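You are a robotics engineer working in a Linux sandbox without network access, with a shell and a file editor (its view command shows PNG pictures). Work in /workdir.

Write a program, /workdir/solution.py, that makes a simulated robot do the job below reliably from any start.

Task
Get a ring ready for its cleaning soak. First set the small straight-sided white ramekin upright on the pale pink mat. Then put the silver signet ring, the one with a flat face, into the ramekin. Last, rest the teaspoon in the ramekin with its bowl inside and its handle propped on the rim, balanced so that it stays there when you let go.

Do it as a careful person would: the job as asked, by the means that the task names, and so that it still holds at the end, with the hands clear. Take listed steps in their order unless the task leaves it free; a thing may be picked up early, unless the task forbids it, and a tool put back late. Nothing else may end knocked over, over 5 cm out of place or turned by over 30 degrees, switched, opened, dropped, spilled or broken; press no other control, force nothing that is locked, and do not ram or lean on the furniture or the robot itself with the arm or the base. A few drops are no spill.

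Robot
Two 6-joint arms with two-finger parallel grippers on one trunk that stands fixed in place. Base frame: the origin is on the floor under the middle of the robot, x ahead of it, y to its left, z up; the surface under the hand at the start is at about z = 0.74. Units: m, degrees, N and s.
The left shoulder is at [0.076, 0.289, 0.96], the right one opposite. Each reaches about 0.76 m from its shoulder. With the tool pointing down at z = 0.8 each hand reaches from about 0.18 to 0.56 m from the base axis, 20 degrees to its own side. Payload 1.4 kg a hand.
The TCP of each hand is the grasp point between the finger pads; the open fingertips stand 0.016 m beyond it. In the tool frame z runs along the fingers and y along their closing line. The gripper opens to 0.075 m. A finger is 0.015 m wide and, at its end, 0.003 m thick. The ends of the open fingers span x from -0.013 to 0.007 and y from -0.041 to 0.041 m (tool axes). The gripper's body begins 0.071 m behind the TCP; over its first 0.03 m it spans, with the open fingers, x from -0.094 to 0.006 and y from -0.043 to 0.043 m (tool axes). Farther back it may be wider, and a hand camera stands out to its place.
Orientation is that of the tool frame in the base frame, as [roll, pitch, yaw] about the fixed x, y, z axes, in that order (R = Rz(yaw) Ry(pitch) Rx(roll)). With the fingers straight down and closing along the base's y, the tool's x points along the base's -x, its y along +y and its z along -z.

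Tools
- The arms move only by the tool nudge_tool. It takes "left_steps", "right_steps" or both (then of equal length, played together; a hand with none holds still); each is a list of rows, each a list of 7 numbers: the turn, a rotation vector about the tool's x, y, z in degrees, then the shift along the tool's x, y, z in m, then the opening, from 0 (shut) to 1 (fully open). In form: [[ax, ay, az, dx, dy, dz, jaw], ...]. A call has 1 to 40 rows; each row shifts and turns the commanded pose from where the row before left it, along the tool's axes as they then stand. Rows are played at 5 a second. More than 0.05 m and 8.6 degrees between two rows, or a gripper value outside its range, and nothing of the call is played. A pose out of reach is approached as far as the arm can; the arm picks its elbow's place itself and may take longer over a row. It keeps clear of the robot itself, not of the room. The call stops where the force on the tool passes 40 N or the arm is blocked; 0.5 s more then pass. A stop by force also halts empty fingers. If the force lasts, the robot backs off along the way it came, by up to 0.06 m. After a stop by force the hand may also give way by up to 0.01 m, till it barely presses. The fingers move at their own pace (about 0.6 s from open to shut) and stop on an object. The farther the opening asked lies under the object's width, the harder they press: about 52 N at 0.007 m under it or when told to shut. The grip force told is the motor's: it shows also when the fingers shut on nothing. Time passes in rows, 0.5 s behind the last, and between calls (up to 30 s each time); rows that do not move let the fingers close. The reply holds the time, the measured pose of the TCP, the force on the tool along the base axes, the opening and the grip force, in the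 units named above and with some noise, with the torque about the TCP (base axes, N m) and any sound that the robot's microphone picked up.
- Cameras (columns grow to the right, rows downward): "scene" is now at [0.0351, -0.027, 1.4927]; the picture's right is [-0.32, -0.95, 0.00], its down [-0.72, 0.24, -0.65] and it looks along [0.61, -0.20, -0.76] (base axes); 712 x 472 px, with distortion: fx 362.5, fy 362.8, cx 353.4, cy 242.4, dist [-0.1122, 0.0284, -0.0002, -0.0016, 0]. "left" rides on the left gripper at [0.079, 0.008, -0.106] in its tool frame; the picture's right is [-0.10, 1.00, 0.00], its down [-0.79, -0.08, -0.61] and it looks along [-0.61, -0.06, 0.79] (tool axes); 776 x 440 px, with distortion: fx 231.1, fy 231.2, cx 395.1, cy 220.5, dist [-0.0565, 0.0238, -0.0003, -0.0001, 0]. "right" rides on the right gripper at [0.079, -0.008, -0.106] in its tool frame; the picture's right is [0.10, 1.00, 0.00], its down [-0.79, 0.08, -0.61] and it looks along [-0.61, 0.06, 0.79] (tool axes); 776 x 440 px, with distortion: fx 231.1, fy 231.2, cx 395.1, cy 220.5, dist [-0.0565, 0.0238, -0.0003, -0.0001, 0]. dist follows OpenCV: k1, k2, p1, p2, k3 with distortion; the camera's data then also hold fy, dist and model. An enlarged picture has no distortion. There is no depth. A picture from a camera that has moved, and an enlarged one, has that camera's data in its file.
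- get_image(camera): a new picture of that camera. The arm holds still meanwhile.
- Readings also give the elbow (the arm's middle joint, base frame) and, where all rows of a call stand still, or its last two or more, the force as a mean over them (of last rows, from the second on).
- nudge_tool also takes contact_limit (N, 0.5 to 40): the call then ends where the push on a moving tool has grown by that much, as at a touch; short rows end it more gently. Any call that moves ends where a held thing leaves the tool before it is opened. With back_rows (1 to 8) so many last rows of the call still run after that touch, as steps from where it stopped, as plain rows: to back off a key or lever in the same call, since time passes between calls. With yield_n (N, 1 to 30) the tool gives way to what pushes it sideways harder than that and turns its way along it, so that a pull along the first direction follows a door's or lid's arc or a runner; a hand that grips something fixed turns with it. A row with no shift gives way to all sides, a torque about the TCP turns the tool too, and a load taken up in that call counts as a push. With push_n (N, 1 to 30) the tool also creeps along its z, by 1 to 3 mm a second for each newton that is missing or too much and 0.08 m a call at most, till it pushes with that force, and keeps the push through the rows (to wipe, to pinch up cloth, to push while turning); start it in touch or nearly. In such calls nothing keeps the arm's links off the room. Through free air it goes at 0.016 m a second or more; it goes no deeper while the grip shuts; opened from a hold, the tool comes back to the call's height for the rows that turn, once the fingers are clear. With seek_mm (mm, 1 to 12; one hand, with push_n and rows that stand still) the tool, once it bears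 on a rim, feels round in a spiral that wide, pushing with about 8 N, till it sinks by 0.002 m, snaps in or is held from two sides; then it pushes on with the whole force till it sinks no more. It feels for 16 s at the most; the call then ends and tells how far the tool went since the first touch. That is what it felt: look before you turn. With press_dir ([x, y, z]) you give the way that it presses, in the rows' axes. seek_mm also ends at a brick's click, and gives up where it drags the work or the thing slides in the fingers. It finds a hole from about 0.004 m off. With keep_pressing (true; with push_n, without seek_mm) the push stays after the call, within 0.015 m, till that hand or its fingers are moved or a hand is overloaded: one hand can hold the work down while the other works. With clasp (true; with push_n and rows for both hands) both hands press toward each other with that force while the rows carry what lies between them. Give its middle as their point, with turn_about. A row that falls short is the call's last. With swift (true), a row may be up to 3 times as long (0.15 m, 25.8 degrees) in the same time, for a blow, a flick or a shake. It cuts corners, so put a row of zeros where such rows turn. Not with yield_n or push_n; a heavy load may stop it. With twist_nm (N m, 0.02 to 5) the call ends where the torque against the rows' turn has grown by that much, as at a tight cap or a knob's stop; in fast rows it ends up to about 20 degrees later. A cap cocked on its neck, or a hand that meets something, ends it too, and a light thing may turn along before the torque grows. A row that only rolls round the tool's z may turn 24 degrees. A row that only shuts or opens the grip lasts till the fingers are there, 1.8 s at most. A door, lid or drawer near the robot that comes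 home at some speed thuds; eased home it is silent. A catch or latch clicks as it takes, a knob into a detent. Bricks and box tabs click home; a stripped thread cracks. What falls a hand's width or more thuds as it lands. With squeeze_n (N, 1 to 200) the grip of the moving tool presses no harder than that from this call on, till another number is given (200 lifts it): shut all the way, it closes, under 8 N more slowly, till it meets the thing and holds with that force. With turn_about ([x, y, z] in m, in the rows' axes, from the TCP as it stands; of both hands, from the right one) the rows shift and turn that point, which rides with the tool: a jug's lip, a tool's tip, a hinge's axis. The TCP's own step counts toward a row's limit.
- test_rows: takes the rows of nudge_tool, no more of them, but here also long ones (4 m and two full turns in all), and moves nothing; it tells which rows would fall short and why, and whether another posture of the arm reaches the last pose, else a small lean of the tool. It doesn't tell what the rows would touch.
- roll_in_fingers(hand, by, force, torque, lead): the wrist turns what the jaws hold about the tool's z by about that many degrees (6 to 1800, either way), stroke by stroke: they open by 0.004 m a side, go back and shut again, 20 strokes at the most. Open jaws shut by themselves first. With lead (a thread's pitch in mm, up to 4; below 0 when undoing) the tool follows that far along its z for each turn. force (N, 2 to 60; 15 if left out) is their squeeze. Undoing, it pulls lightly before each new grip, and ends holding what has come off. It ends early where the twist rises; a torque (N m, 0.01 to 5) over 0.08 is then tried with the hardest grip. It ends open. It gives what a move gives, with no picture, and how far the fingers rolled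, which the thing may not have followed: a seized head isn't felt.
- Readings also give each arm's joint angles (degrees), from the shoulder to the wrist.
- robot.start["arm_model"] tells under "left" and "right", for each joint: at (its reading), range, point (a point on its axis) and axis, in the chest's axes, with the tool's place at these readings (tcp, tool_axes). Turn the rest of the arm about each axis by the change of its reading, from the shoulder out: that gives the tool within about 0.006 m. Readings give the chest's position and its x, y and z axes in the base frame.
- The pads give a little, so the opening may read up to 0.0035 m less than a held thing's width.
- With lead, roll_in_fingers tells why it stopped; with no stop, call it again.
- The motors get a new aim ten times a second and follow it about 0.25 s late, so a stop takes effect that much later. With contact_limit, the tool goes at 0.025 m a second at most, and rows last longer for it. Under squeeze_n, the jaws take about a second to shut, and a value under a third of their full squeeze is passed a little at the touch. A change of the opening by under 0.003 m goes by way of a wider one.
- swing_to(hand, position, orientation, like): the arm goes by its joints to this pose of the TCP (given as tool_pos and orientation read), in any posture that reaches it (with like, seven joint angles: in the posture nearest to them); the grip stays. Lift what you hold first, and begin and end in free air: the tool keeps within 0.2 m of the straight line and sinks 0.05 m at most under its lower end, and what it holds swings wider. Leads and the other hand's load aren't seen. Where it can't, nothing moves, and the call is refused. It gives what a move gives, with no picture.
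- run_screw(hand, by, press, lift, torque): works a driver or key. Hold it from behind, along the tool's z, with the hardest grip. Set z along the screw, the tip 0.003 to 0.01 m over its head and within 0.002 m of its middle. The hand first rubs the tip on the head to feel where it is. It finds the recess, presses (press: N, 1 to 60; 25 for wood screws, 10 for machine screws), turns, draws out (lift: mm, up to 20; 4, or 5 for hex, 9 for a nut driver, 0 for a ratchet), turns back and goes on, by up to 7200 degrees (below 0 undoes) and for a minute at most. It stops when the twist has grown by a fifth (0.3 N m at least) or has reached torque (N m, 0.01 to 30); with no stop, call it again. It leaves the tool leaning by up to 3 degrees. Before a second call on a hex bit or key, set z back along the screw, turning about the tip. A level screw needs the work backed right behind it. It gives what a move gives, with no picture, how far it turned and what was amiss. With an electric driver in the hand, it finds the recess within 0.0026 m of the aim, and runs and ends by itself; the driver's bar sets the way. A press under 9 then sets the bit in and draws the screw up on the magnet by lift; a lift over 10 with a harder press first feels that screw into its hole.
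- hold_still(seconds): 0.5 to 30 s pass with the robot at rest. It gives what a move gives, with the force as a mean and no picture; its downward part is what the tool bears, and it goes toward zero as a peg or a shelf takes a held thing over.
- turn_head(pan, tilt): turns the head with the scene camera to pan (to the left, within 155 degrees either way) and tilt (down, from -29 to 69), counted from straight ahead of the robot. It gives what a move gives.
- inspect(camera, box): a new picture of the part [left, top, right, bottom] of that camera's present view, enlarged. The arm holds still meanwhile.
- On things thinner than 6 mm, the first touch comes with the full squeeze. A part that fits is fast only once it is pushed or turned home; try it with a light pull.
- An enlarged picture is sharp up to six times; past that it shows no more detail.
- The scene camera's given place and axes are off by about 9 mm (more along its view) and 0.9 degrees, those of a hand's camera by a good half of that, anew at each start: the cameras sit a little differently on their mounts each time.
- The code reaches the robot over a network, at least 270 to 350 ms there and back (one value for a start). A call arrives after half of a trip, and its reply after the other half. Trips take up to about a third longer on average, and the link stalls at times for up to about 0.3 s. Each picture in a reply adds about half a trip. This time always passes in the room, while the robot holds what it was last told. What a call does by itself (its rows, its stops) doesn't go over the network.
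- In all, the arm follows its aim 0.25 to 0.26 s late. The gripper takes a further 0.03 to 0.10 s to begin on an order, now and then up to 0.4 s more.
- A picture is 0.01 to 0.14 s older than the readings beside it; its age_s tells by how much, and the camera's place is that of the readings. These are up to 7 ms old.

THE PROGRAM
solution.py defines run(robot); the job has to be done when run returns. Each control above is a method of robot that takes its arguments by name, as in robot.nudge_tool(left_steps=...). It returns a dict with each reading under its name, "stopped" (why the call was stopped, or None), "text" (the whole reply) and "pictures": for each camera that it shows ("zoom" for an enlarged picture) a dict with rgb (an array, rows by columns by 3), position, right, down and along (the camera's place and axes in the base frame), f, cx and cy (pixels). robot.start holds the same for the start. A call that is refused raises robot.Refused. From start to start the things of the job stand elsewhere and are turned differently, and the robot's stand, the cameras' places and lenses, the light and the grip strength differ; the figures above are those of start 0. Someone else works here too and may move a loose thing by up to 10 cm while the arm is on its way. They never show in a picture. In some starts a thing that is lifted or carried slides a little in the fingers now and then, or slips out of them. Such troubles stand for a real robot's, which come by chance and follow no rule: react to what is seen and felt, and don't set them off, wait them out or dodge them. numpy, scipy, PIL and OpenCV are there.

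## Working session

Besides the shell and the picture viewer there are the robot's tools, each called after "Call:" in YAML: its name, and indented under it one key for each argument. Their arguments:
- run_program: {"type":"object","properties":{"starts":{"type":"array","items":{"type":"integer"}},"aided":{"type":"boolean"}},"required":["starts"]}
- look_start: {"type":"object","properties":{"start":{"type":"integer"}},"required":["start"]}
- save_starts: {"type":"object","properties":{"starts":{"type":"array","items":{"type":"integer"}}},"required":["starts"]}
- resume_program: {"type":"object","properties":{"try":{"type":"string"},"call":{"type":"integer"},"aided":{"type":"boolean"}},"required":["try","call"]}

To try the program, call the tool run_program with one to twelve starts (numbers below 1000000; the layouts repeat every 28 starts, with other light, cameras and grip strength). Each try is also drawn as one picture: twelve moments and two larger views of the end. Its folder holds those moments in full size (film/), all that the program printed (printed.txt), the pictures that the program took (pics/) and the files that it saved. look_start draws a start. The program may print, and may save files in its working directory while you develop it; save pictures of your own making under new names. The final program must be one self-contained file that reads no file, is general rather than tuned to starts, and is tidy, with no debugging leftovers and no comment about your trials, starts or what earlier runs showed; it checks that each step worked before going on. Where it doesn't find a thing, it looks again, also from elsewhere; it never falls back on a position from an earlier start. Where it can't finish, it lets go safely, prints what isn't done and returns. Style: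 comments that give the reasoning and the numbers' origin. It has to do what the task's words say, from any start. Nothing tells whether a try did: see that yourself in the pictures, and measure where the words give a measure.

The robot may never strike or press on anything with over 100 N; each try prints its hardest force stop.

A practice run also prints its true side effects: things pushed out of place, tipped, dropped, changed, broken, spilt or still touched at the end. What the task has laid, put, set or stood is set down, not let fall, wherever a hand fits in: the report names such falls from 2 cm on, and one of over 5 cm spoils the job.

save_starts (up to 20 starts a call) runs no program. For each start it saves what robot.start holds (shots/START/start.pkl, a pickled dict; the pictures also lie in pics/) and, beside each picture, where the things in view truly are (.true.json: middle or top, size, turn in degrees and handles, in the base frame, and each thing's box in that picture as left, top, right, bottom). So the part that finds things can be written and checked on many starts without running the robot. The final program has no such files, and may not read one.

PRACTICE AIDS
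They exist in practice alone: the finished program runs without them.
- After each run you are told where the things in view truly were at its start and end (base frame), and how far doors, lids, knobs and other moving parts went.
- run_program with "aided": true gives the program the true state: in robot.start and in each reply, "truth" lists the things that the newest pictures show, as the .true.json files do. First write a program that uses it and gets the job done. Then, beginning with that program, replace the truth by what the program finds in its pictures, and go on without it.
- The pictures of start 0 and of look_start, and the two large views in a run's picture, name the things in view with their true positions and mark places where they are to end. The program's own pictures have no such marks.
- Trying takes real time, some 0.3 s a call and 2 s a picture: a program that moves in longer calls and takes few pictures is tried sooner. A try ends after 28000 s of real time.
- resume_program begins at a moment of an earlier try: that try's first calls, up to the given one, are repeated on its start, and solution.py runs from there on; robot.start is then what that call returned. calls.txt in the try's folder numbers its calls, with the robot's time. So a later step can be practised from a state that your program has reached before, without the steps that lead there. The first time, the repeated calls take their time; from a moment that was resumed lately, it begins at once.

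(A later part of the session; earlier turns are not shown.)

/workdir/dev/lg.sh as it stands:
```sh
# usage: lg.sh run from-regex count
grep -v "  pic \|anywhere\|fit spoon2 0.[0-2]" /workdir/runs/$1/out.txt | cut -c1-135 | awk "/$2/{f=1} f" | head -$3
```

```bash
cd /workdir; cat src/a_head.py src/b_eyes.py
```

```text
"""Ramekin onto the pink mat, signet ring into it, teaspoon propped on its rim.

The program goes round one loop: park the arms, survey the bench with the head camera,
and do the first step that the survey shows to be undone. A slip or a thing that has been
moved merely ends the present round, and the last round is the check of the finished job.

The arms' readings are some millimetres and degrees off, so the two mats serve as
landmarks: each hand picture is fitted to their edges, which tells where that hand truly is.

Units are m and degrees. A pose is [x, y, z, heading, tilt, lean] in the base frame.
A hand's pose is that of the point between its fingertips. With all angles at zero the
fingers point down, close along y and have their camera on the -x side; tilt swings the
fingertips away from the camera's side, and lean lowers one finger against the other.
"""
from collections import namedtuple
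from itertools import product
from operator import itemgetter

import cv2
import numpy as np
from scipy.ndimage import binary_fill_holes, distance_transform_edt, map_coordinates, maximum_filter
from scipy.optimize import least_squares
from scipy.spatial.transform import Rotation


class Setback(Exception):
    """A step did not go as planned, and the bench has to be looked at afresh."""


# ---------------------------------------------------------------- geometry

def turn(vector):
    """Rotation matrix of a rotation vector."""
    return Rotation.from_rotvec(vector, degrees=True).as_matrix()


def turn_vector(matrix):
    return Rotation.from_matrix(matrix).as_rotvec(degrees=True)


def wrap(angle):
    return (angle + 180) % 360 - 180


def bearing(offset):
    return np.degrees(np.arctan2(offset[..., 1], offset[..., 0]))


def apart(a, b):
    """Distance as seen from above."""
    return np.linalg.norm(np.asarray(a)[..., :2] - np.asarray(b)[..., :2], axis=-1)


def grid(*values):
    """All combinations of the values given for each coordinate, one to a row."""
    return np.array(list(product(*map(np.atleast_1d, values))), float)


def frame(pose):
    """Rotation matrices of poses. Like the next four, it takes arrays of poses too."""
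    angles = np.reshape(pose, (-1, 6))[:, [3, 5, 4]] * [1, 1, -1]
    matrices = Rotation.from_euler('ZXY', angles, degrees=True).as_matrix()
    return matrices.reshape(*np.shape(pose)[:-1], 3, 3)


def as_pose(position, matrix):
    angles = Rotation.from_matrix(matrix.reshape(-1, 3, 3)).as_euler('ZXY', degrees=True)
    return np.concatenate([position, (angles[:, [0, 2, 1]] * [1, -1, 1]).reshape(position.shape)], -1)


def compose(a, b):
    """Pose b, given in the frame of pose a, in the base frame."""
    return as_pose(a[..., :3] + (frame(a) @ b[..., :3, None])[..., 0], frame(a) @ frame(b))


def invert(pose):
    back = frame(pose).swapaxes(-1, -2)
    return as_pose(-(back @ pose[..., :3, None])[..., 0], back)


def place(pose, points):
    """Points, given in the frame of a pose, in the base frame."""
    moved = points.reshape(-1, 3) @ frame(pose).swapaxes(-1, -2) + pose[..., None, :3]
    return moved.reshape(pose.shape[:-1] + points.shape)


def raised(pose, height):
    return pose + np.array([0, 0, height, 0, 0, 0])


def edges(corners, step):
    """Points along a line of corners, each paired with one just ahead to give its direction.

    Outlines run counter-clockwise as the camera sees them.
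    """
    corners, pairs = np.asarray(corners, float), []
    for a, b in zip(corners, corners[1:]):
        length = np.linalg.norm(b - a)
        count = max(1, round(length / step))
        at = a + np.outer((np.arange(count) + 0.5) / count, b - a)
        pairs.append(np.stack([at, at + 1e-4 * (b - a) / length], 1))
    return np.concatenate(pairs)


def circle(radius, z, count):
    angle = np.linspace(0, 2 * np.pi, count + 1)
    return edges(np.c_[radius * np.cos(angle), radius * np.sin(angle), np.full(count + 1, z)], 1)


# ---------------------------------------------------------------- measures
# Sizes of the things and of the fingers were measured in calibrated close-up pictures.

TABLE, MAT = 0.740, 0.744                       # heights of the bench top and of the mats' tops
MAT_SIZES = np.array([[0.360, 0.245], [0.325, 0.275]])                      # blue, pink
MAT_OUTLINES = [edges([(x, y, 0), (-x, y, 0), (-x, -y, 0), (x, -y, 0), (x, y, 0)], 0.006) for x, y in MAT_SIZES / 2]
RIM, FLOOR = 0.035, 0.008                       # the ramekin's rim and floor above its foot
RIM_INSIDE, RIM_OUTSIDE, FLOOR_RADIUS = 0.032, 0.037, 0.030

# A finger, by height above its end: its thickness, and how far its slanting back edge
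# reaches in x. Its straight front edge stands at x = FRONT.
FINGER = np.array([[0.000, 0.0025, 0.005], [0.015, 0.005, 0.014], [0.027, 0.0072, 0.023],
                   [0.040, 0.0126, 0.036], [0.055, 0.019, 0.057], [0.087, 0.030, 0.095]])
FRONT = -0.006
FULL_OPENING = 0.075
CAMERA_BOX = grid([-0.105, -0.055], [-0.03, 0.03], [0.10, 0.15])
TIP = np.array([0.001, 0.0, 0.016])             # between the fingertips, in the tool frame
DOWN = np.diag([-1.0, 1.0, -1.0])               # the tool frame at zero angles


def finger_corners(opening):
    """Corners of the fingers' cross-sections in the hand's frame, as [finger, level, corner]."""
    return np.array([[[(x, side * (opening / 2 + out), up) for x in (FRONT, back) for out in (0, thick)]
                      for up, thick, back in FINGER] for side in (-1, 1)])


# The teaspoon as it lies, from the bowl's tip to the handle's end: x from the middle of
# the bowl, half the width, and the height of the edge.
SPOON_PROFILE = np.array([
    [-0.023, 0.002, 0.0075], [-0.019, 0.0072, 0.008], [-0.010, 0.012, 0.009], [0.001, 0.014, 0.010],
    [0.011, 0.0127, 0.011], [0.018, 0.009, 0.0115], [0.023, 0.003, 0.012], [0.034, 0.002, 0.012],
    [0.046, 0.0024, 0.0105], [0.066, 0.003, 0.006], [0.086, 0.004, 0.003], [0.108, 0.0043, 0.002],
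    [0.114, 0.003, 0.003], [0.116, 0.000, 0.003]])


def spoon_edges(profile):
    return np.concatenate([edges(profile * [1, -1, 1], 0.003), edges(profile[::-1], 0.003)])


# parts: pieces of the outline that must all be seen, each with the way that brightness
#     steps outward across it (0 where it may go either way, as on mirror-like metal)
# level: height of the first part; round: whether every heading looks the same
# least: the score that will do where the thing is expected; it mostly gets 0.5 to 0.85
# clutter: the best score that anything else on the bench gets in a search for it
Shape = namedtuple('Shape', 'parts level round least clutter')
RAMEKIN_SHAPE = Shape([(circle(RIM_INSIDE, 0.034, 60), 1), (circle(RIM_OUTSIDE, 0.034, 60), 0)],
                      0.034, True, 0.33, 0.36)
RING_SHAPE = Shape([(circle(0.0122, 0.003, 40), 0), (circle(0.009, 0.003, 32), 0)],
                   0.003, True, 0.40, 0.46)
SPOON_SHAPE = Shape([(spoon_edges(SPOON_PROFILE[:7]), 0), (spoon_edges(SPOON_PROFILE[6:]), 0)],
                    0.010, False, 0.42, 0.46)
HELD_SPOON_SHAPE = SPOON_SHAPE._replace(parts=[(spoon_edges(SPOON_PROFILE[:9]), 0)])     # bowl and neck


def outline_of(shape, pose):
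    return place(pose, np.concatenate([part[::2] for part, _ in shape.parts]))


# ---------------------------------------------------------------- pictures

def sample(image, pixels):
    return map_coordinates(image, [pixels[..., 1], pixels[..., 0]], order=1, cval=np.nan)


class View:
    """A picture with its camera. Fits correct position and axes; clear is 0 behind the fingers."""

    def __init__(self, picture):
        self.rgb = np.asarray(picture['rgb'], np.float32)
        self.clear = np.ones(self.rgb.shape[:2], np.float32)
        self.position = np.array(picture['position'], float)
        axes = np.column_stack([picture['right'], picture['down'], picture['along']])
        self.axes = Rotation.from_matrix(axes).as_matrix()
        self.focal = np.array([picture['f'], picture.get('fy', picture['f'])])
        self.middle = np.array([picture['cx'], picture['cy']])
        self.distortion = picture.get('dist', np.zeros(5))

    def project(self, points, position=None, axes=None):
        """Pixels of points, optionally for another place of the camera (OpenCV's lens model)."""
        if position is None:
            position, axes = self.position, self.axes
        ray = (points - position) @ axes
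        x, y = np.moveaxis(ray[..., :2] / np.maximum(ray[..., 2:], 0.01), -1, 0)
        k1, k2, p1, p2, k3 = self.distortion
        r = x * x + y * y
        radial = 1 + r * (k1 + r * (k2 + r * k3))
        bent = [x * radial + 2 * p1 * x * y + p2 * (r + 2 * x * x),
                y * radial + 2 * p2 * x * y + p1 * (r + 2 * y * y)]
        return np.stack(bent, -1) * self.focal + self.middle

    def warmth(self):
        """log(red / blue), which shadows leave alone; nan on dark things, which are no surface.

        The blue mat reads about -0.2, the pink one 0.07 and wood 0.5, give or take 0.15 of cast.
        """
        rgb = cv2.GaussianBlur(self.rgb, (0, 0), 0.7) + 8
        return np.where(rgb.max(2) > 95, np.log(rgb[..., 0] / rgb[..., 2]), np.nan)

    def resample(self, image, points, outside):
        pixels = np.clip(self.project(points), -9, 9999).astype(np.float32)
        return cv2.remap(image, pixels, None, cv2.INTER_LINEAR, borderValue=outside)


def fit_edges(image, outline, doubt, spans, accept):
    """The parameters that lay outline(parameters) on edges where the image rises outward.

    Each round looks for the edges within a shorter span (pixels) across the outline.
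    doubt is the parameters' covariance; what the picture leaves open stays at zero.
    accept(inside, outside) sorts out edges of other things.
    Returns the parameters, what is left of the doubt, and which points fit.
    """
    root, found = np.linalg.cholesky(doubt), np.zeros(len(doubt))
    for span in spans:
        at, ahead = outline(root @ found).swapaxes(0, 1)
        normal = (ahead - at)[:, ::-1] * [-1, 1]
        normal /= np.linalg.norm(normal, axis=1, keepdims=True) + 1e-12
        offsets = np.arange(-span - 3, span + 3.1, 0.25)
        values = sample(image, at[:, None] + offsets[:, None] * normal[:, None])
        rise = np.where(accept(values[:, :-24], values[:, 24:]), values[:, 15:-9] - values[:, 9:-15], 0)
        rise = np.nan_to_num(rise)
        seen = rise.max(1) > 0.05
        edge = at + offsets[12:-12][rise.argmax(1), None] * normal
        scale = max(span / 4, 0.8)

        def misfit(x):
            return ((outline(root @ x)[:, 0] - edge) * normal).sum(1)

        # Cauchy's loss tames stray points. The points of one edge err together, by about
        # a pixel, so it takes some twenty of them to count as one measurement.
        def residuals(x):
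            off = misfit(x)[seen] / scale
            return np.r_[scale * np.sign(off) * np.sqrt(np.log1p(off ** 2) / 20), x]

        result = least_squares(residuals, found, diff_step=1e-4)
        found = result.x
    left = root @ np.linalg.inv(result.jac.T @ result.jac) @ root.T
    return root @ found, left, seen & (np.abs(misfit(found)) < 1.5)


def fit_mats(view, scene, doubt, spans):
    """Fit scene(parameters) = (camera position, camera axes, outline of the mats) to the picture."""
    def outline(x):
        position, axes, points = scene(x)
        # Where a mat's side faces the camera, its colour ends at the foot of that side.
        facing = np.cross(position - points[:, 0], points[:, 1] - points[:, 0])[:, 2] > 0
        return view.project(points - facing[:, None, None] * [0, 0, MAT - TABLE], position, axes)

    return fit_edges(view.warmth(), outline, doubt, spans,
                     lambda mat, wood: (wood > 0.2) & (mat < 0.28) & (wood - mat > 0.17))


def square(centre, half, pixel, z):
    """Points of a level square, as [index along x, index along y]."""
    steps = np.arange(-half, half, pixel)
    x, y = np.meshgrid(centre[0] + steps, centre[1] + steps, indexing='ij')
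    return np.stack([x, y, np.full_like(x, z)], -1)


def guess_mats(view):
    """Rough poses of the mats: rectangles of their sizes that are cooler than the wood around."""
    pixel = 0.004
    points = square([0.3, 0.0], 0.7, pixel, MAT)
    warm = np.clip(np.nan_to_num(view.resample(view.warmth(), points, np.nan) - 0.28), -0.5, 0.2)
    window, mats = square([0, 0], 60.5 * pixel, pixel, 0) + [pixel / 2, pixel / 2, 0], []
    for size in MAT_SIZES:
        best = (-np.inf, None)
        for heading in range(0, 180, 3):
            beyond = beyond_mat(np.array([0, 0, 0, heading, 0, 0.0]), size, window)
            band = np.sign(beyond) * (np.abs(beyond) < 0.016)
            score = cv2.filter2D(warm, -1, band / np.abs(band).sum(), borderType=cv2.BORDER_CONSTANT)
            if score.max() > best[0]:
                best = (score.max(), np.r_[points.reshape(-1, 3)[score.argmax()], heading, 0, 0])
        mats.append(best[1])
        # The blue mat stands out most and is found first; blanked, it leaves the pink one.
        warm[beyond_mat(best[1], size, points) < 0.004] = 0
    return np.array(mats)


def beyond_mat(mat, size, points):
    """How far points lie outside a mat; negative on it."""
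    return (np.abs(((points - mat[:3]) @ frame(mat))[..., :2]) - size / 2).max(-1)


class Chart:
    """Part of a picture redrawn from above, for matching outlines by their direction.

    Directions, unlike shades, are the same under any light and on mirror-like metal.
    Places and directions in the chart are complex numbers x + iy.
    """
    PIXEL = 0.0008

    def __init__(self, view, centre, half, z):
        self.eye, self.z = view.position, z
        self.points = square(centre, half, self.PIXEL, z)
        self.seen = cv2.erode(view.resample(view.clear, self.points, 0), np.ones((5, 5))) > 0.99
        self.seen[[0, -1]] = self.seen[:, [0, -1]] = False
        rgb = view.resample(view.rgb, self.points, 0)
        light = cv2.GaussianBlur(np.log(rgb + 20), (0, 0), 0.7)
        slope = np.gradient(light, axis=0) + 1j * np.gradient(light, axis=1)
        # Slopes well under 4 % a pixel are grain and soft shadow, and hardly count.
        power = (np.abs(slope) ** 2).sum(2) + 3 * 0.04 ** 2
        self.rising = self.seen * slope.sum(2) / np.sqrt(3 * power)
        self.crossing = self.seen * (slope ** 2).sum(2) / power
        # Bench and mats are pale and plain; the robot, the drawers and the bead boxes are not.
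        self.bare = self.seen * (rgb.max(2) > 110) * (1 - np.abs(self.crossing))

    def flatten(self, points, z):
        """Where the rays to these points cross the level z."""
        ray = points - self.eye
        at = self.eye + ray * (z - self.eye[2]) / ray[..., 2:]
        return at[..., 0] + 1j * at[..., 1]

    def trace(self, outline, outward=0):
        """Pixel indices of an outline, or of a line that far outside it, and its outward normals."""
        at = self.flatten(outline, self.z)
        normal = 1j * (at[..., 0] - at[..., 1]) / np.abs(at[..., 0] - at[..., 1])
        pixel = (at[..., 0] + outward * normal - complex(*self.points[0, 0, :2])) / self.PIXEL
        index = [np.clip(np.rint(part), 0, len(self.seen) - 1).astype(int) for part in (pixel.real, pixel.imag)]
        return tuple(index), normal

    def score(self, shape, poses, ramekin=None):
        """How well the shape fits at each pose: 0 for nothing, 1 for a perfect outline.

        Given a ramekin, the shape is taken to be in it, partly hidden by its wall.
        """
        total = 1
        for outline, sign in shape.parts:
            outline = place(poses, outline)
            index, normal = self.trace(outline)
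            seen = self.seen[index]
            if ramekin is not None:
                rim = ramekin[2] + RIM
                through = np.abs(self.flatten(outline[..., 0, :], rim) - complex(*ramekin[:2]))
                seen = seen & ((through < RIM_INSIDE - 0.002) | (outline[..., 0, 2] > rim - 0.002))
            agree = sign * self.rising[index] / normal if sign else self.crossing[index] / normal ** 2
            mean = (agree.real * seen).sum(-1) / np.maximum(seen.sum(-1), 0.5 * seen.shape[-1])
            total = total * np.maximum(mean, 0)
        return total ** (1 / len(shape.parts))

    def best(self, shape, poses, ramekin=None):
        """The best of the poses, and its score."""
        scores = self.score(shape, poses, ramekin)
        return poses[scores.argmax()], scores.max()

    def refine(self, shape, poses, ramekin=None):
        """The best pose at or near the given ones, and its score."""
        nearby = grid(range(-2, 3), range(-2, 3), 0, 0 if shape.round else range(-2, 3), 0, 0)
        for step in (1, 0.5, 0.25):
            poses = self.best(shape, poses, ramekin)[0] + step * nearby * [0.001, 0.001, 0, 1, 0, 0]
        return self.best(shape, poses, ramekin)

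    def near(self, shape, pose, reach, ramekin=None):
        """The best fit within reach of a pose, and within 12 degrees of its heading."""
        steps = np.arange(-reach, reach + 1e-4, 0.0015)
        return self.refine(shape, pose + grid(steps, steps, 0, 0 if shape.round else range(-12, 13, 3), 0, 0),
                           ramekin)

    def anywhere(self, shape, allowed):
        """Fits of a thing that lies flat, each with its score, less up to 0.2 for clutter all round it.

        The thing's first part alone points out where to try.
        """
        outline, sign = shape.parts[0]
        middle, hits = len(self.seen) // 2, 0
        for heading in [0] if shape.round else range(0, 180, 20):
            pose = raised(np.r_[self.points[middle, middle], heading, 0, 0], -shape.level)
            (i, j), normal = self.trace(place(pose, outline))
            kernel = np.zeros((101, 101), complex)
            np.add.at(kernel, (i - middle + 50, j - middle + 50), sign * normal if sign else normal ** 2)
            field = self.rising if sign else self.crossing
            hits = np.maximum(hits, sum(cv2.filter2D(part(field).astype(np.float32), -1, part(kernel))
                                        for part in (np.real, np.imag)))
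        peaks = (hits == maximum_filter(hits, 15)) & (hits > 0)
        spots = self.points[peaks][np.argsort(-hits[peaks])] - [0, 0, shape.level]
        steps = [-0.002, 0, 0.002]
        tries = grid(steps, steps, 0, 0 if shape.round else range(0, 360, 3), 0, 0)
        fits = [self.refine(shape, np.r_[spot, 0, 0, 0] + tries) for spot in spots[allowed(spots)][:20]]
        return [(pose, score - 0.2 * (1 - self.bare[self.trace(outline_of(shape, pose), 0.012)[0]].mean()))
                for pose, score in fits]
```

```bash
cd /workdir; cat build.sh; bash dev/lg.sh 026_start80 "TRANSFER ring" 30
```

```text
cd /workdir/src; cat a_head.py b_eyes.py c_arm.py d_bench.py e_job.py > /workdir/dev/prog.py
if [ "$1" = final ]; then cp /workdir/dev/prog.py /workdir/solution.py; else cat /workdir/dev/prog.py /workdir/dev/tail.py > /workdir/solution.py; fi
   46 c28 TRANSFER ring (377.1 149.4 744.0 | 0 0 0)
   46 c28   ROUTE ring ('right', 'hold', '(2.9 2.9 2.5 | 45 25 0)', 'goal', '(384.2 -187.0 752.0 | 330 0 0)')
   54 c29   move right (287.1 15.1 914.3 | 45 12 -0) err (3.0 -1.6 -5.7 | -0 -0 -0) F [-5.5, -6.6, -2.8] w 0.075
   57 c30   move right (379.8 150.7 798.0 | 45 24 -0) err (-0.2 -1.7 -4.0 | -0 -1 -0) F [-1.0, 0.1, 0.8] w 0.075
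   57 c31   locate right 123 shift [ 0.4 -5.2  1.5] skew [ 1.5 -0.8 -2.8]
   57 c31   fit ring 0.53 (383.6 151.4 744.0 | 0 0 0)
   59 c32   grip 0.042 -> 0.042 (382.3 147.5 794.5 | 45 24 -0)
   60 c33   move right (385.9 154.6 764.9 | 45 25 0) err (-0.7 0.2 -2.1 | 0 0 0) F [0.7, 2.3, 1.3] w 0.042
   60 c34   fit ring 0.52 (382.8 150.4 744.0 | 0 0 0)
   62 c35   move right (384.9 151.9 751.4 | 45 25 -0) err (-0.9 -1.5 -4.1 | -0 -0 -0) F [1.5, 1.7, 2.2] w 0.042
   64 c37   settled err (0.5 0.6 2.1 | -0 -1 -0)
   66 c39   touched (386.2 154.0 748.4 | 45 24 -0) err (0.4 0.6 1.9 | -0 -1 -0) F [-4.8, -7.8, 3.5]
   68 c40       TRUE ring (0.37, 0.147, 0.748) -155.0 0
   68 c40   grip 0 -> 0.0002 (387.6 158.9 748.3 | 45 25 0)
   68 c40   SETBACK in pick_up the ring is not in the fingers
   70 c41   grip 0.042 -> 0.0426 (391.9 155.2 748.7 | 45 25 -1)
   72 c42   move right (391.9 152.8 815.6 | 45 25 -1) err (-0.0 -2.4 -3.4 | -0 -0 -0) F [0.1, -0.5, -2.7] w 0.0426
   74 c43   move right (291.6 17.9 920.0 | 45 13 -0) err (-0.7 0.9 -0.0 | 0 0 0) F [4.0, 5.5, 1.6] w 0.0426
   77 c44   move right (81.9 -176.7 953.5 | 80 0 0) err (0.1 0.1 -1.5 | 0 0 0) F [1.1, 2.1, 2.2] w 0.0195
   77 c45 BENCH 375 (361.8 158.8 744.0 | 88 0 0) (386.2 -206.3 744.0 | 88 0 0)
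   77 c46   fit ramekin 0.68 (384.2 -187.3 744.0 | 0 0 0)
   77 c47   fit ramekin 0.68 (383.7 -187.0 744.0 | 0 0 0)
   77 c47   fit ring 0.17 (397.7 -184.0 752.0 | 0 0 0)
   77 c48   fit ring 0.71 (372.0 137.4 744.0 | 0 0 0)
   77 c48 TRANSFER ring (372.0 137.4 744.0 | 0 0 0)
   77 c48   ROUTE ring ('right', 'hold', '(2.4 2.4 2.1 | 45 20 0)', 'goal', '(384.2 -187.3 752.0 | 330 0 0)')
   85 c49   move right (277.7 7.8 919.7 | 45 9 0) err (-2.4 -0.1 -0.3 | 0 -1 0) F [-4.9, -6.8, -1.5] w 0.0751
   88 c50   move right (371.1 138.4 797.8 | 45 19 -0) err (-3.3 -1.4 -4.2 | -0 -1 -0) F [-8.3, -12.7, 0.0] w 0.0751
   88 c51   locate right 132 shift [ 0.4 -3.7  0.4] skew [ 1.5 -1.  -2.7]
   88 c51   fit ring 0.61 (375.0 139.7 744.0 | 0 0 0)
```

```bash
cd /workdir; cat src/c_arm.py src/d_bench.py
```

```text
# ---------------------------------------------------------------- arms

class Arm:
    """One arm. Its poses are true ones: the readings, corrected by its errors.

    The errors are the offsets of the six joints, and the shift of the bench as the head
    camera sees it. A Kalman filter learns them from the hand's pictures of the mats.
    """
    JOINTS = [0, 1, 3, 4, 5, 6]                 # of the seven readings; the third never moves
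    # How large the errors are, and how much they change between two postures, by a fit to many pictures.
    DOUBT = np.diag([1.3, 0.5, 0.5, 2.0, 2.0, 2.0, 0.012, 0.012, 0.003]) ** 2
    DRIFT = np.diag([0.2, 0.1, 0.1, 0.3, 0.3, 0.3, 0.002, 0.002, 0.0012]) ** 2
    BEARING = 8                                 # N upward; friction alone reads up to 4

    def __init__(self, robot, side):
        self.robot, self.side = robot, side
        model = robot.start['arm_model'][side]
        chest, origin = np.array(robot.start['chest axes']).T, np.array(robot.start['chest position'])
        self.zero, self.limits = (np.array(model[key])[self.JOINTS] for key in ('at', 'range'))
        self.pivots = np.array(model['point'])[self.JOINTS] @ chest.T + origin
        self.hinges = np.array(model['axis'])[self.JOINTS] @ chest.T
        self.hinges /= np.linalg.norm(self.hinges, axis=1, keepdims=True)
        self.shoulder = self.pivots[0]
        self.tool_zero = Rotation.from_matrix(chest @ np.array(model['tool_axes']).T).as_matrix()
        self.tip_zero = chest @ model['tcp'] + origin + self.tool_zero @ TIP
        self.errors, self.doubt = np.zeros(9), self.DOUBT
        self.jaw, self.located, self.astray = FULL_OPENING, False, False
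        self.read(robot.start)
        self.aim = (self.tip, self.tool)
        # The camera's place and axes in the hand's frame, as told; calibrate() corrects the place.
        view, hand = View(robot.start['pictures'][side]), self.tool @ DOWN
        self.lens, self.lens_axes = (view.position - self.tip) @ hand, hand.T @ view.axes
        self.lens_error, self.calibrated = np.zeros(3), False
        self.calibrate(view)

    def read(self, reply):
        self.tool = Rotation.from_euler('xyz', reply[self.side + '_orientation'], degrees=True).as_matrix()
        self.tip = reply[self.side + '_tool_pos'] + self.tool @ TIP
        self.angles = np.array(reply[self.side + '_joint angles'])[self.JOINTS]
        self.opening, self.push = reply[self.side + '_gripper_width'], reply[self.side + '_ft_force'][2]

    def correction(self, angles, errors):
        """The shift and the turn from the hand as read to the true hand, in this posture."""
        tips, tools = self.forward(np.array([angles, angles + errors[:6]]))[:2]
        return tips[1] - tips[0] + errors[6:], tools[1] @ tools[0].T

    @property
    def pose(self):
        shift, skew = self.correction(self.angles, self.errors)
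        return self.unwind(as_pose(self.tip + shift, skew @ self.tool @ DOWN))

    def unwind(self, poses):
        """Poses with the heading counted from the way that the arm points, as the wrist turns."""
        poses = np.array(poses, float)
        outward = bearing(poses[..., :3] - self.shoulder)
        poses[..., 3] = outward + wrap(poses[..., 3] - outward)
        return poses

    def forward(self, angles):
        """For rows of joint angles: the tips, the tool frames, and the joints' pivots and axes."""
        matrix, offset = np.tile(np.eye(3), (len(angles), 1, 1)), np.zeros((len(angles), 3))
        pivots, hinges = [], []
        for pivot, hinge, angle in zip(self.pivots, self.hinges, (angles - self.zero).T):
            pivots.append(matrix @ pivot + offset)
            hinges.append(matrix @ hinge)
            matrix = matrix @ turn(np.outer(angle, hinge))
            offset = pivots[-1] - matrix @ pivot
        return (matrix @ self.tip_zero + offset, matrix @ self.tool_zero,
                np.stack(pivots, 1), np.stack(hinges, 1))

    def inverse(self, poses):
        """Joint angles for rows of poses, and by how much each pose is missed.

        Damped least squares, led there from the first posture so that elbow and wrist never flip.
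        A radian of error counts as 0.2 m, the length of the hand.
        """
        angles, home = np.tile(self.zero, (len(poses), 1)), np.r_[self.tip_zero, 0, 0, 0]
        for share in np.minimum(np.arange(1, 21) / 10, 1):
            goal = home + (self.unwind(poses) - home) * share
            tips, tools, pivots, hinges = self.forward(angles + self.errors[:6])
            twist = turn_vector(frame(goal) @ DOWN @ tools.swapaxes(1, 2))
            error = np.hstack([goal[:, :3] - self.errors[6:] - tips, 0.2 * np.radians(twist)])
            effect = np.concatenate([np.cross(hinges, tips[:, None] - pivots), 0.2 * hinges], 2)
            step = np.linalg.solve(effect @ effect.swapaxes(1, 2) + 2e-4 * np.eye(6), effect @ error[..., None])
            angles = np.clip(angles + np.clip(np.degrees(step[..., 0]), -20, 20), *self.limits.T)
        return angles, np.linalg.norm(error, axis=1)

    def play(self, aims, **options):
        """Command a row for each aim, which is a (tip, tool frame) as the readings would give it."""
        rows = []
        for (last_tip, last_tool), (tip, tool) in zip([self.aim, *aims], aims):
            shift = (tip - tool @ TIP - last_tip + last_tool @ TIP) @ last_tool
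            rows.append(np.r_[turn_vector(last_tool.T @ tool), shift, min(1, self.jaw / FULL_OPENING)].tolist())
        reply = self.robot.nudge_tool(**{self.side + '_steps': rows}, **options)
        self.read(reply)
        self.aim = aims[-1]
        if reply['stopped'] or 'out of reach' in reply['text']:
            # A call that ends early leaves the command about where the hand is.
            self.aim, self.astray = (self.tip, self.tool), True
            raise Setback(f"the {self.side} arm stopped ({reply['stopped'] or 'out of reach'})")

    def regain(self):
        """Rows are relative, so after a stop the command is made known again by an absolute move."""
        if self.astray:
            tip, tool = self.aim
            self.read(self.robot.swing_to(
                hand=self.side, position=(tip - tool @ TIP).tolist(), like=np.insert(self.angles, 2, 0).tolist(),
                orientation=Rotation.from_matrix(tool).as_euler('xyz', degrees=True).tolist()))
            self.astray = False

    def grip(self, opening, **options):
        self.jaw = opening
        self.play([self.aim], **options)

    def nudge(self, offset):
        self.play([(self.aim[0] + offset, self.aim[1])])

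    def move(self, *goals, step=0.02):
        """Go through the poses in straight lines, by at most step and 6 degrees a row."""
        path = [self.pose]
        for goal in self.unwind(goals):
            way = goal - path[-1]
            count = int(np.ceil(max(np.linalg.norm(way[:3]) / step, np.abs(way[3:]).sum() / 6, 1)))
            path += list(path[-1] + np.outer(np.arange(1, count + 1) / count, way))
        path = np.array(path)

        # Friction leaves each joint behind its aim, by the angles below as measured on
        # slow sweeps; the shoulder's grows with its load. Aiming that much further in the
        # way that each joint last turned cuts the error at rest from about 10 mm to 2.
        angles = self.inverse(path)[0]
        lag = np.tile([0.22, 0.25, 0.33, 0.35, 0.33, 0.28], (len(path), 1))
        lag[:, 1] += 0.85 * np.abs(np.sin(np.radians(angles[:, 1])))
        sense = np.zeros_like(angles)
        for k in range(1, len(path)):
            sense[k] = np.clip(sense[k - 1] + (angles[k] - angles[k - 1]) / 0.15, -1, 1)
        true, aimed = self.forward(angles + self.errors[:6]), self.forward(angles + sense * lag)
        tips = path[:, :3] - self.errors[6:] + aimed[0] - true[0]
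        tools = aimed[1] @ true[1].swapaxes(1, 2) @ frame(path) @ DOWN
        aims = list(zip(tips, tools))
        for first in range(1, len(aims), 40):
            self.play(aims[first:first + 40])

    def swing(self, goal):
        """Go to a pose on a spiral round the shoulder, which a straight line might graze."""
        ends = self.unwind([self.pose, goal])
        way = np.linspace(*ends, 6)
        offsets = ends[:, :3] - self.shoulder
        radius, angle = np.linspace(*apart(ends, self.shoulder), 6), np.radians(np.linspace(*bearing(offsets), 6))
        way[:, :2] = self.shoulder[:2] + radius[:, None] * np.c_[np.cos(angle), np.sin(angle)]
        self.move(*way[1:], step=0.035)

    def settle(self, pose):
        """Work off what friction has left of the sideways error, down to 1.5 mm."""
        for _ in range(3):
            if apart(self.pose, pose) > 0.0015:
                self.nudge(np.r_[(pose - self.pose)[:2], 0].clip(-0.006, 0.006))

    def touch_down(self, pose):
        """Go down to a pose at which something should bear on a surface, and on until it does.

        A hand that bears stops following its aim. The soft arm presses with about 1 N per mm,
        so the force tells of a thing that has slid in the fingers and bears early.
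        """
        self.move(raised(pose, 0.015), raised(pose, 0.009), step=0.007)
        if self.push > self.BEARING:
            return
        self.settle(pose)
        self.nudge([0, 0, np.clip(pose[2] - self.pose[2], -0.011, -0.003)])
        for _ in range(4):
            height = self.tip[2]
            if self.push < self.BEARING:
                self.nudge([0, 0, -0.003])
            if height - self.tip[2] < 0.001:
                break

    def calibrate(self, view):
        """Find where the camera truly sits, from the dark fingers' outline in its picture."""
        pieces = []
        for finger, sense in zip(finger_corners(self.opening), (-1, 1)):
            # Down the outer front edge, across the tip, and up the inner back edge.
            corners = np.r_[finger[3::-1, 1], finger[0, :1], finger[:2, 2]][::sense]
            pieces += [edges(corners, 0.001)] + 3 * [edges(finger[0, 1::-1][::sense], 0.0008)]
        outline = np.concatenate(pieces)
        brightness = np.log(cv2.GaussianBlur(view.rgb.max(2), (0, 0), 0.7) + 60)
        error, _, fitting = fit_edges(brightness, lambda x: view.project(outline, self.lens + x, self.lens_axes),
                                      np.eye(3) * 0.02 ** 2, (18, 10, 5, 2),
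                                      lambda finger, around: around - finger > 0.3)
        if fitting.mean() > 0.6:
            self.lens_error, self.calibrated = error, True

    def locate(self, view, angles, landmarks):
        """Learn from the landmarks, if any, in a picture taken in this posture, and correct its camera."""
        hand = view.axes @ self.lens_axes.T
        tip, lens = view.position - hand @ self.lens, self.lens + self.lens_error

        def scene(x):
            shift, skew = self.correction(angles, self.errors + x)
            return tip + shift + skew @ hand @ lens, skew @ hand @ self.lens_axes, landmarks

        if landmarks is not None:
            spans = (20, 10, 4, 2) if self.located else (40, 25, 10, 4, 2)
            change, doubt, fitting = fit_mats(view, scene, self.doubt + self.DRIFT, spans)
            if fitting.sum() > 40:      # a quarter of a metre of edge
                self.errors, self.doubt, self.located = self.errors + change, doubt, True
        view.position, view.axes, _ = scene(np.zeros(9))

    def look(self, landmarks=None):
        """A picture of the hand's camera. Given the landmarks, it also locates the arm anew."""
        view = View(self.robot.get_image(camera=self.side)['pictures'][self.side])
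        if not self.calibrated and self.opening > 0.04:
            self.calibrate(view)
        self.locate(view, self.angles, landmarks)
        for finger in view.project(finger_corners(self.opening), self.lens + self.lens_error, self.lens_axes):
            for piece in np.concatenate([finger[:-1], finger[1:]], 1):
                cv2.fillConvexPoly(view.clear, cv2.convexHull(np.rint(piece).astype(np.int32)), 0)
        return view


def nearer(arms, spot):
    return min(arms, key=lambda arm: apart(arm.shoulder, spot))


# ---------------------------------------------------------------- the bench

class Bench:
    """What the head camera shows at one time: the mats, the clutter, and close-ups on demand."""
    PIXEL, HALF, CENTRE = 0.002, 0.7, np.array([0.3, 0.0])      # the maps cover both arms' reach

    def __init__(self, robot):
        self.robot, self.tiles = robot, {}
        self.view = view = View(robot.get_image(camera='scene')['pictures']['scene'])
        self.told_axes, rough = view.axes, guess_mats(view)

        # The mats' known sizes also tell the camera's height and slant. What is left of its
        # error only shifts the whole bench, and the arms' own corrections take that up.
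        def mats(x):
            return rough + x[:6].reshape(2, 3) @ np.eye(6)[[0, 1, 3]]

        def scene(x):
            return (view.position + [0, 0, x[6]], turn([x[7], x[8], 0]) @ self.told_axes,
                    np.concatenate([place(*pair) for pair in zip(mats(x), MAT_OUTLINES)]))

        change, _, fitting = fit_mats(view, scene, np.diag([0.05, 0.05, 10] * 2 + [0.03, 3, 3]) ** 2, (10, 5, 3, 2))
        view.position, view.axes, outline = scene(change)
        # A mat may reach under the robot's plate, so only edges really seen serve as landmarks.
        self.mats, self.landmarks = mats(change), outline[fitting]
        self.trusted = fitting.sum() > 230      # of 400 points; one mat alone gives at most 200
        self.map_clutter()

    def map_clutter(self):
        """Map the low things on the mats (rulers, small parts) and the high ones round them."""
        self.points = square(self.CENTRE, self.HALF, self.PIXEL, MAT)
        warmth = self.view.resample(self.view.warmth(), self.points, np.nan)
        beyond = np.array([beyond_mat(*pair, self.points) for pair in zip(self.mats, MAT_SIZES)])
        self.on_mat = beyond.min(0) < 0.006
        odd = np.isnan(warmth)
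        for on_it in beyond < -0.005:
            odd |= on_it & (np.abs(warmth - np.median(warmth[on_it & ~odd])) > 0.12)
        rgb = cv2.GaussianBlur(self.view.resample(self.view.rgb, self.points, 0), (0, 0), 0.7)
        self.low = self.on_mat & (odd | (np.hypot(*np.gradient(np.log(rgb.sum(2) + 60))) > 0.03))
        # Wood has grain and seams of its own, so on it only a loss of yellow counts: clear
        # boxes and brown stands keep about half of it, the palest planks three quarters.
        yellow = rgb[..., :2].mean(2) - rgb[..., 2]
        dull = (yellow < 0.68 * np.median(yellow[~self.on_mat & (beyond.min(0) < 0.03)])).astype(np.uint8)
        self.high = ~self.on_mat & (cv2.morphologyEx(dull, cv2.MORPH_OPEN, np.ones((3, 3))) > 0)

    def clearances(self, outline, ramekin):
        """Functions that tell how far points are from any clutter, and from high clutter.

        The thing with this outline and the ramekin are no clutter.
        """
        own = np.zeros_like(self.low)
        own[self.index(outline)] = True
        own = binary_fill_holes(distance_transform_edt(~own) * self.PIXEL < 0.011)      # with its shadow
        others = ~own & (apart(self.points, ramekin) > 0.055)
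        high = self.high & others
        rooms = [distance_transform_edt(~taken) * self.PIXEL for taken in (high | self.low & others, high)]
        return [lambda points, room=room: room[self.index(points)] for room in rooms]

    def index(self, points):
        index = np.rint((points[..., :2] - self.points[0, 0, :2]) / self.PIXEL).astype(int)
        return tuple(np.moveaxis(np.clip(index, 0, len(self.points) - 1), -1, 0))

    def off_mats(self, points):
        return np.min([beyond_mat(*pair, points) for pair in zip(self.mats, MAT_SIZES)], 0)

    def level(self, points):
        """The mean height of what lies under the points: a thing may lie across a mat's edge."""
        return np.where(self.off_mats(points) < 0, MAT, TABLE).mean()

    def close_up(self, spot, times):
        """An enlarged picture round a spot."""
        key = (*np.round(spot[:2], 3), times)
        if key not in self.tiles:
            whole = np.array(self.view.rgb.shape[1::-1])
            size = whole // times
            corner = np.clip(self.view.project(spot[:3]) - size / 2, 0, whole - size).astype(int)
            box = np.r_[corner, corner + size].tolist()
            view = View(self.robot.inspect(camera='scene', box=box)['pictures']['zoom'])
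            view.position, view.axes = self.view.position, self.view.axes @ self.told_axes.T @ view.axes
            self.tiles[key] = view
        return self.tiles[key]

    def spots(self, first):
        """Middles for threefold close-ups, each about 0.35 by 0.5 m, outward from the first."""
        spots = grid([0.3, 0.48, 0.66], np.arange(-0.6, 0.61, 0.3), MAT)
        spots = spots[(self.off_mats(spots) < 0.32) & (apart(spots, first) > 0.05)]
        return [first, *spots[np.argsort(apart(spots, first))]]
```

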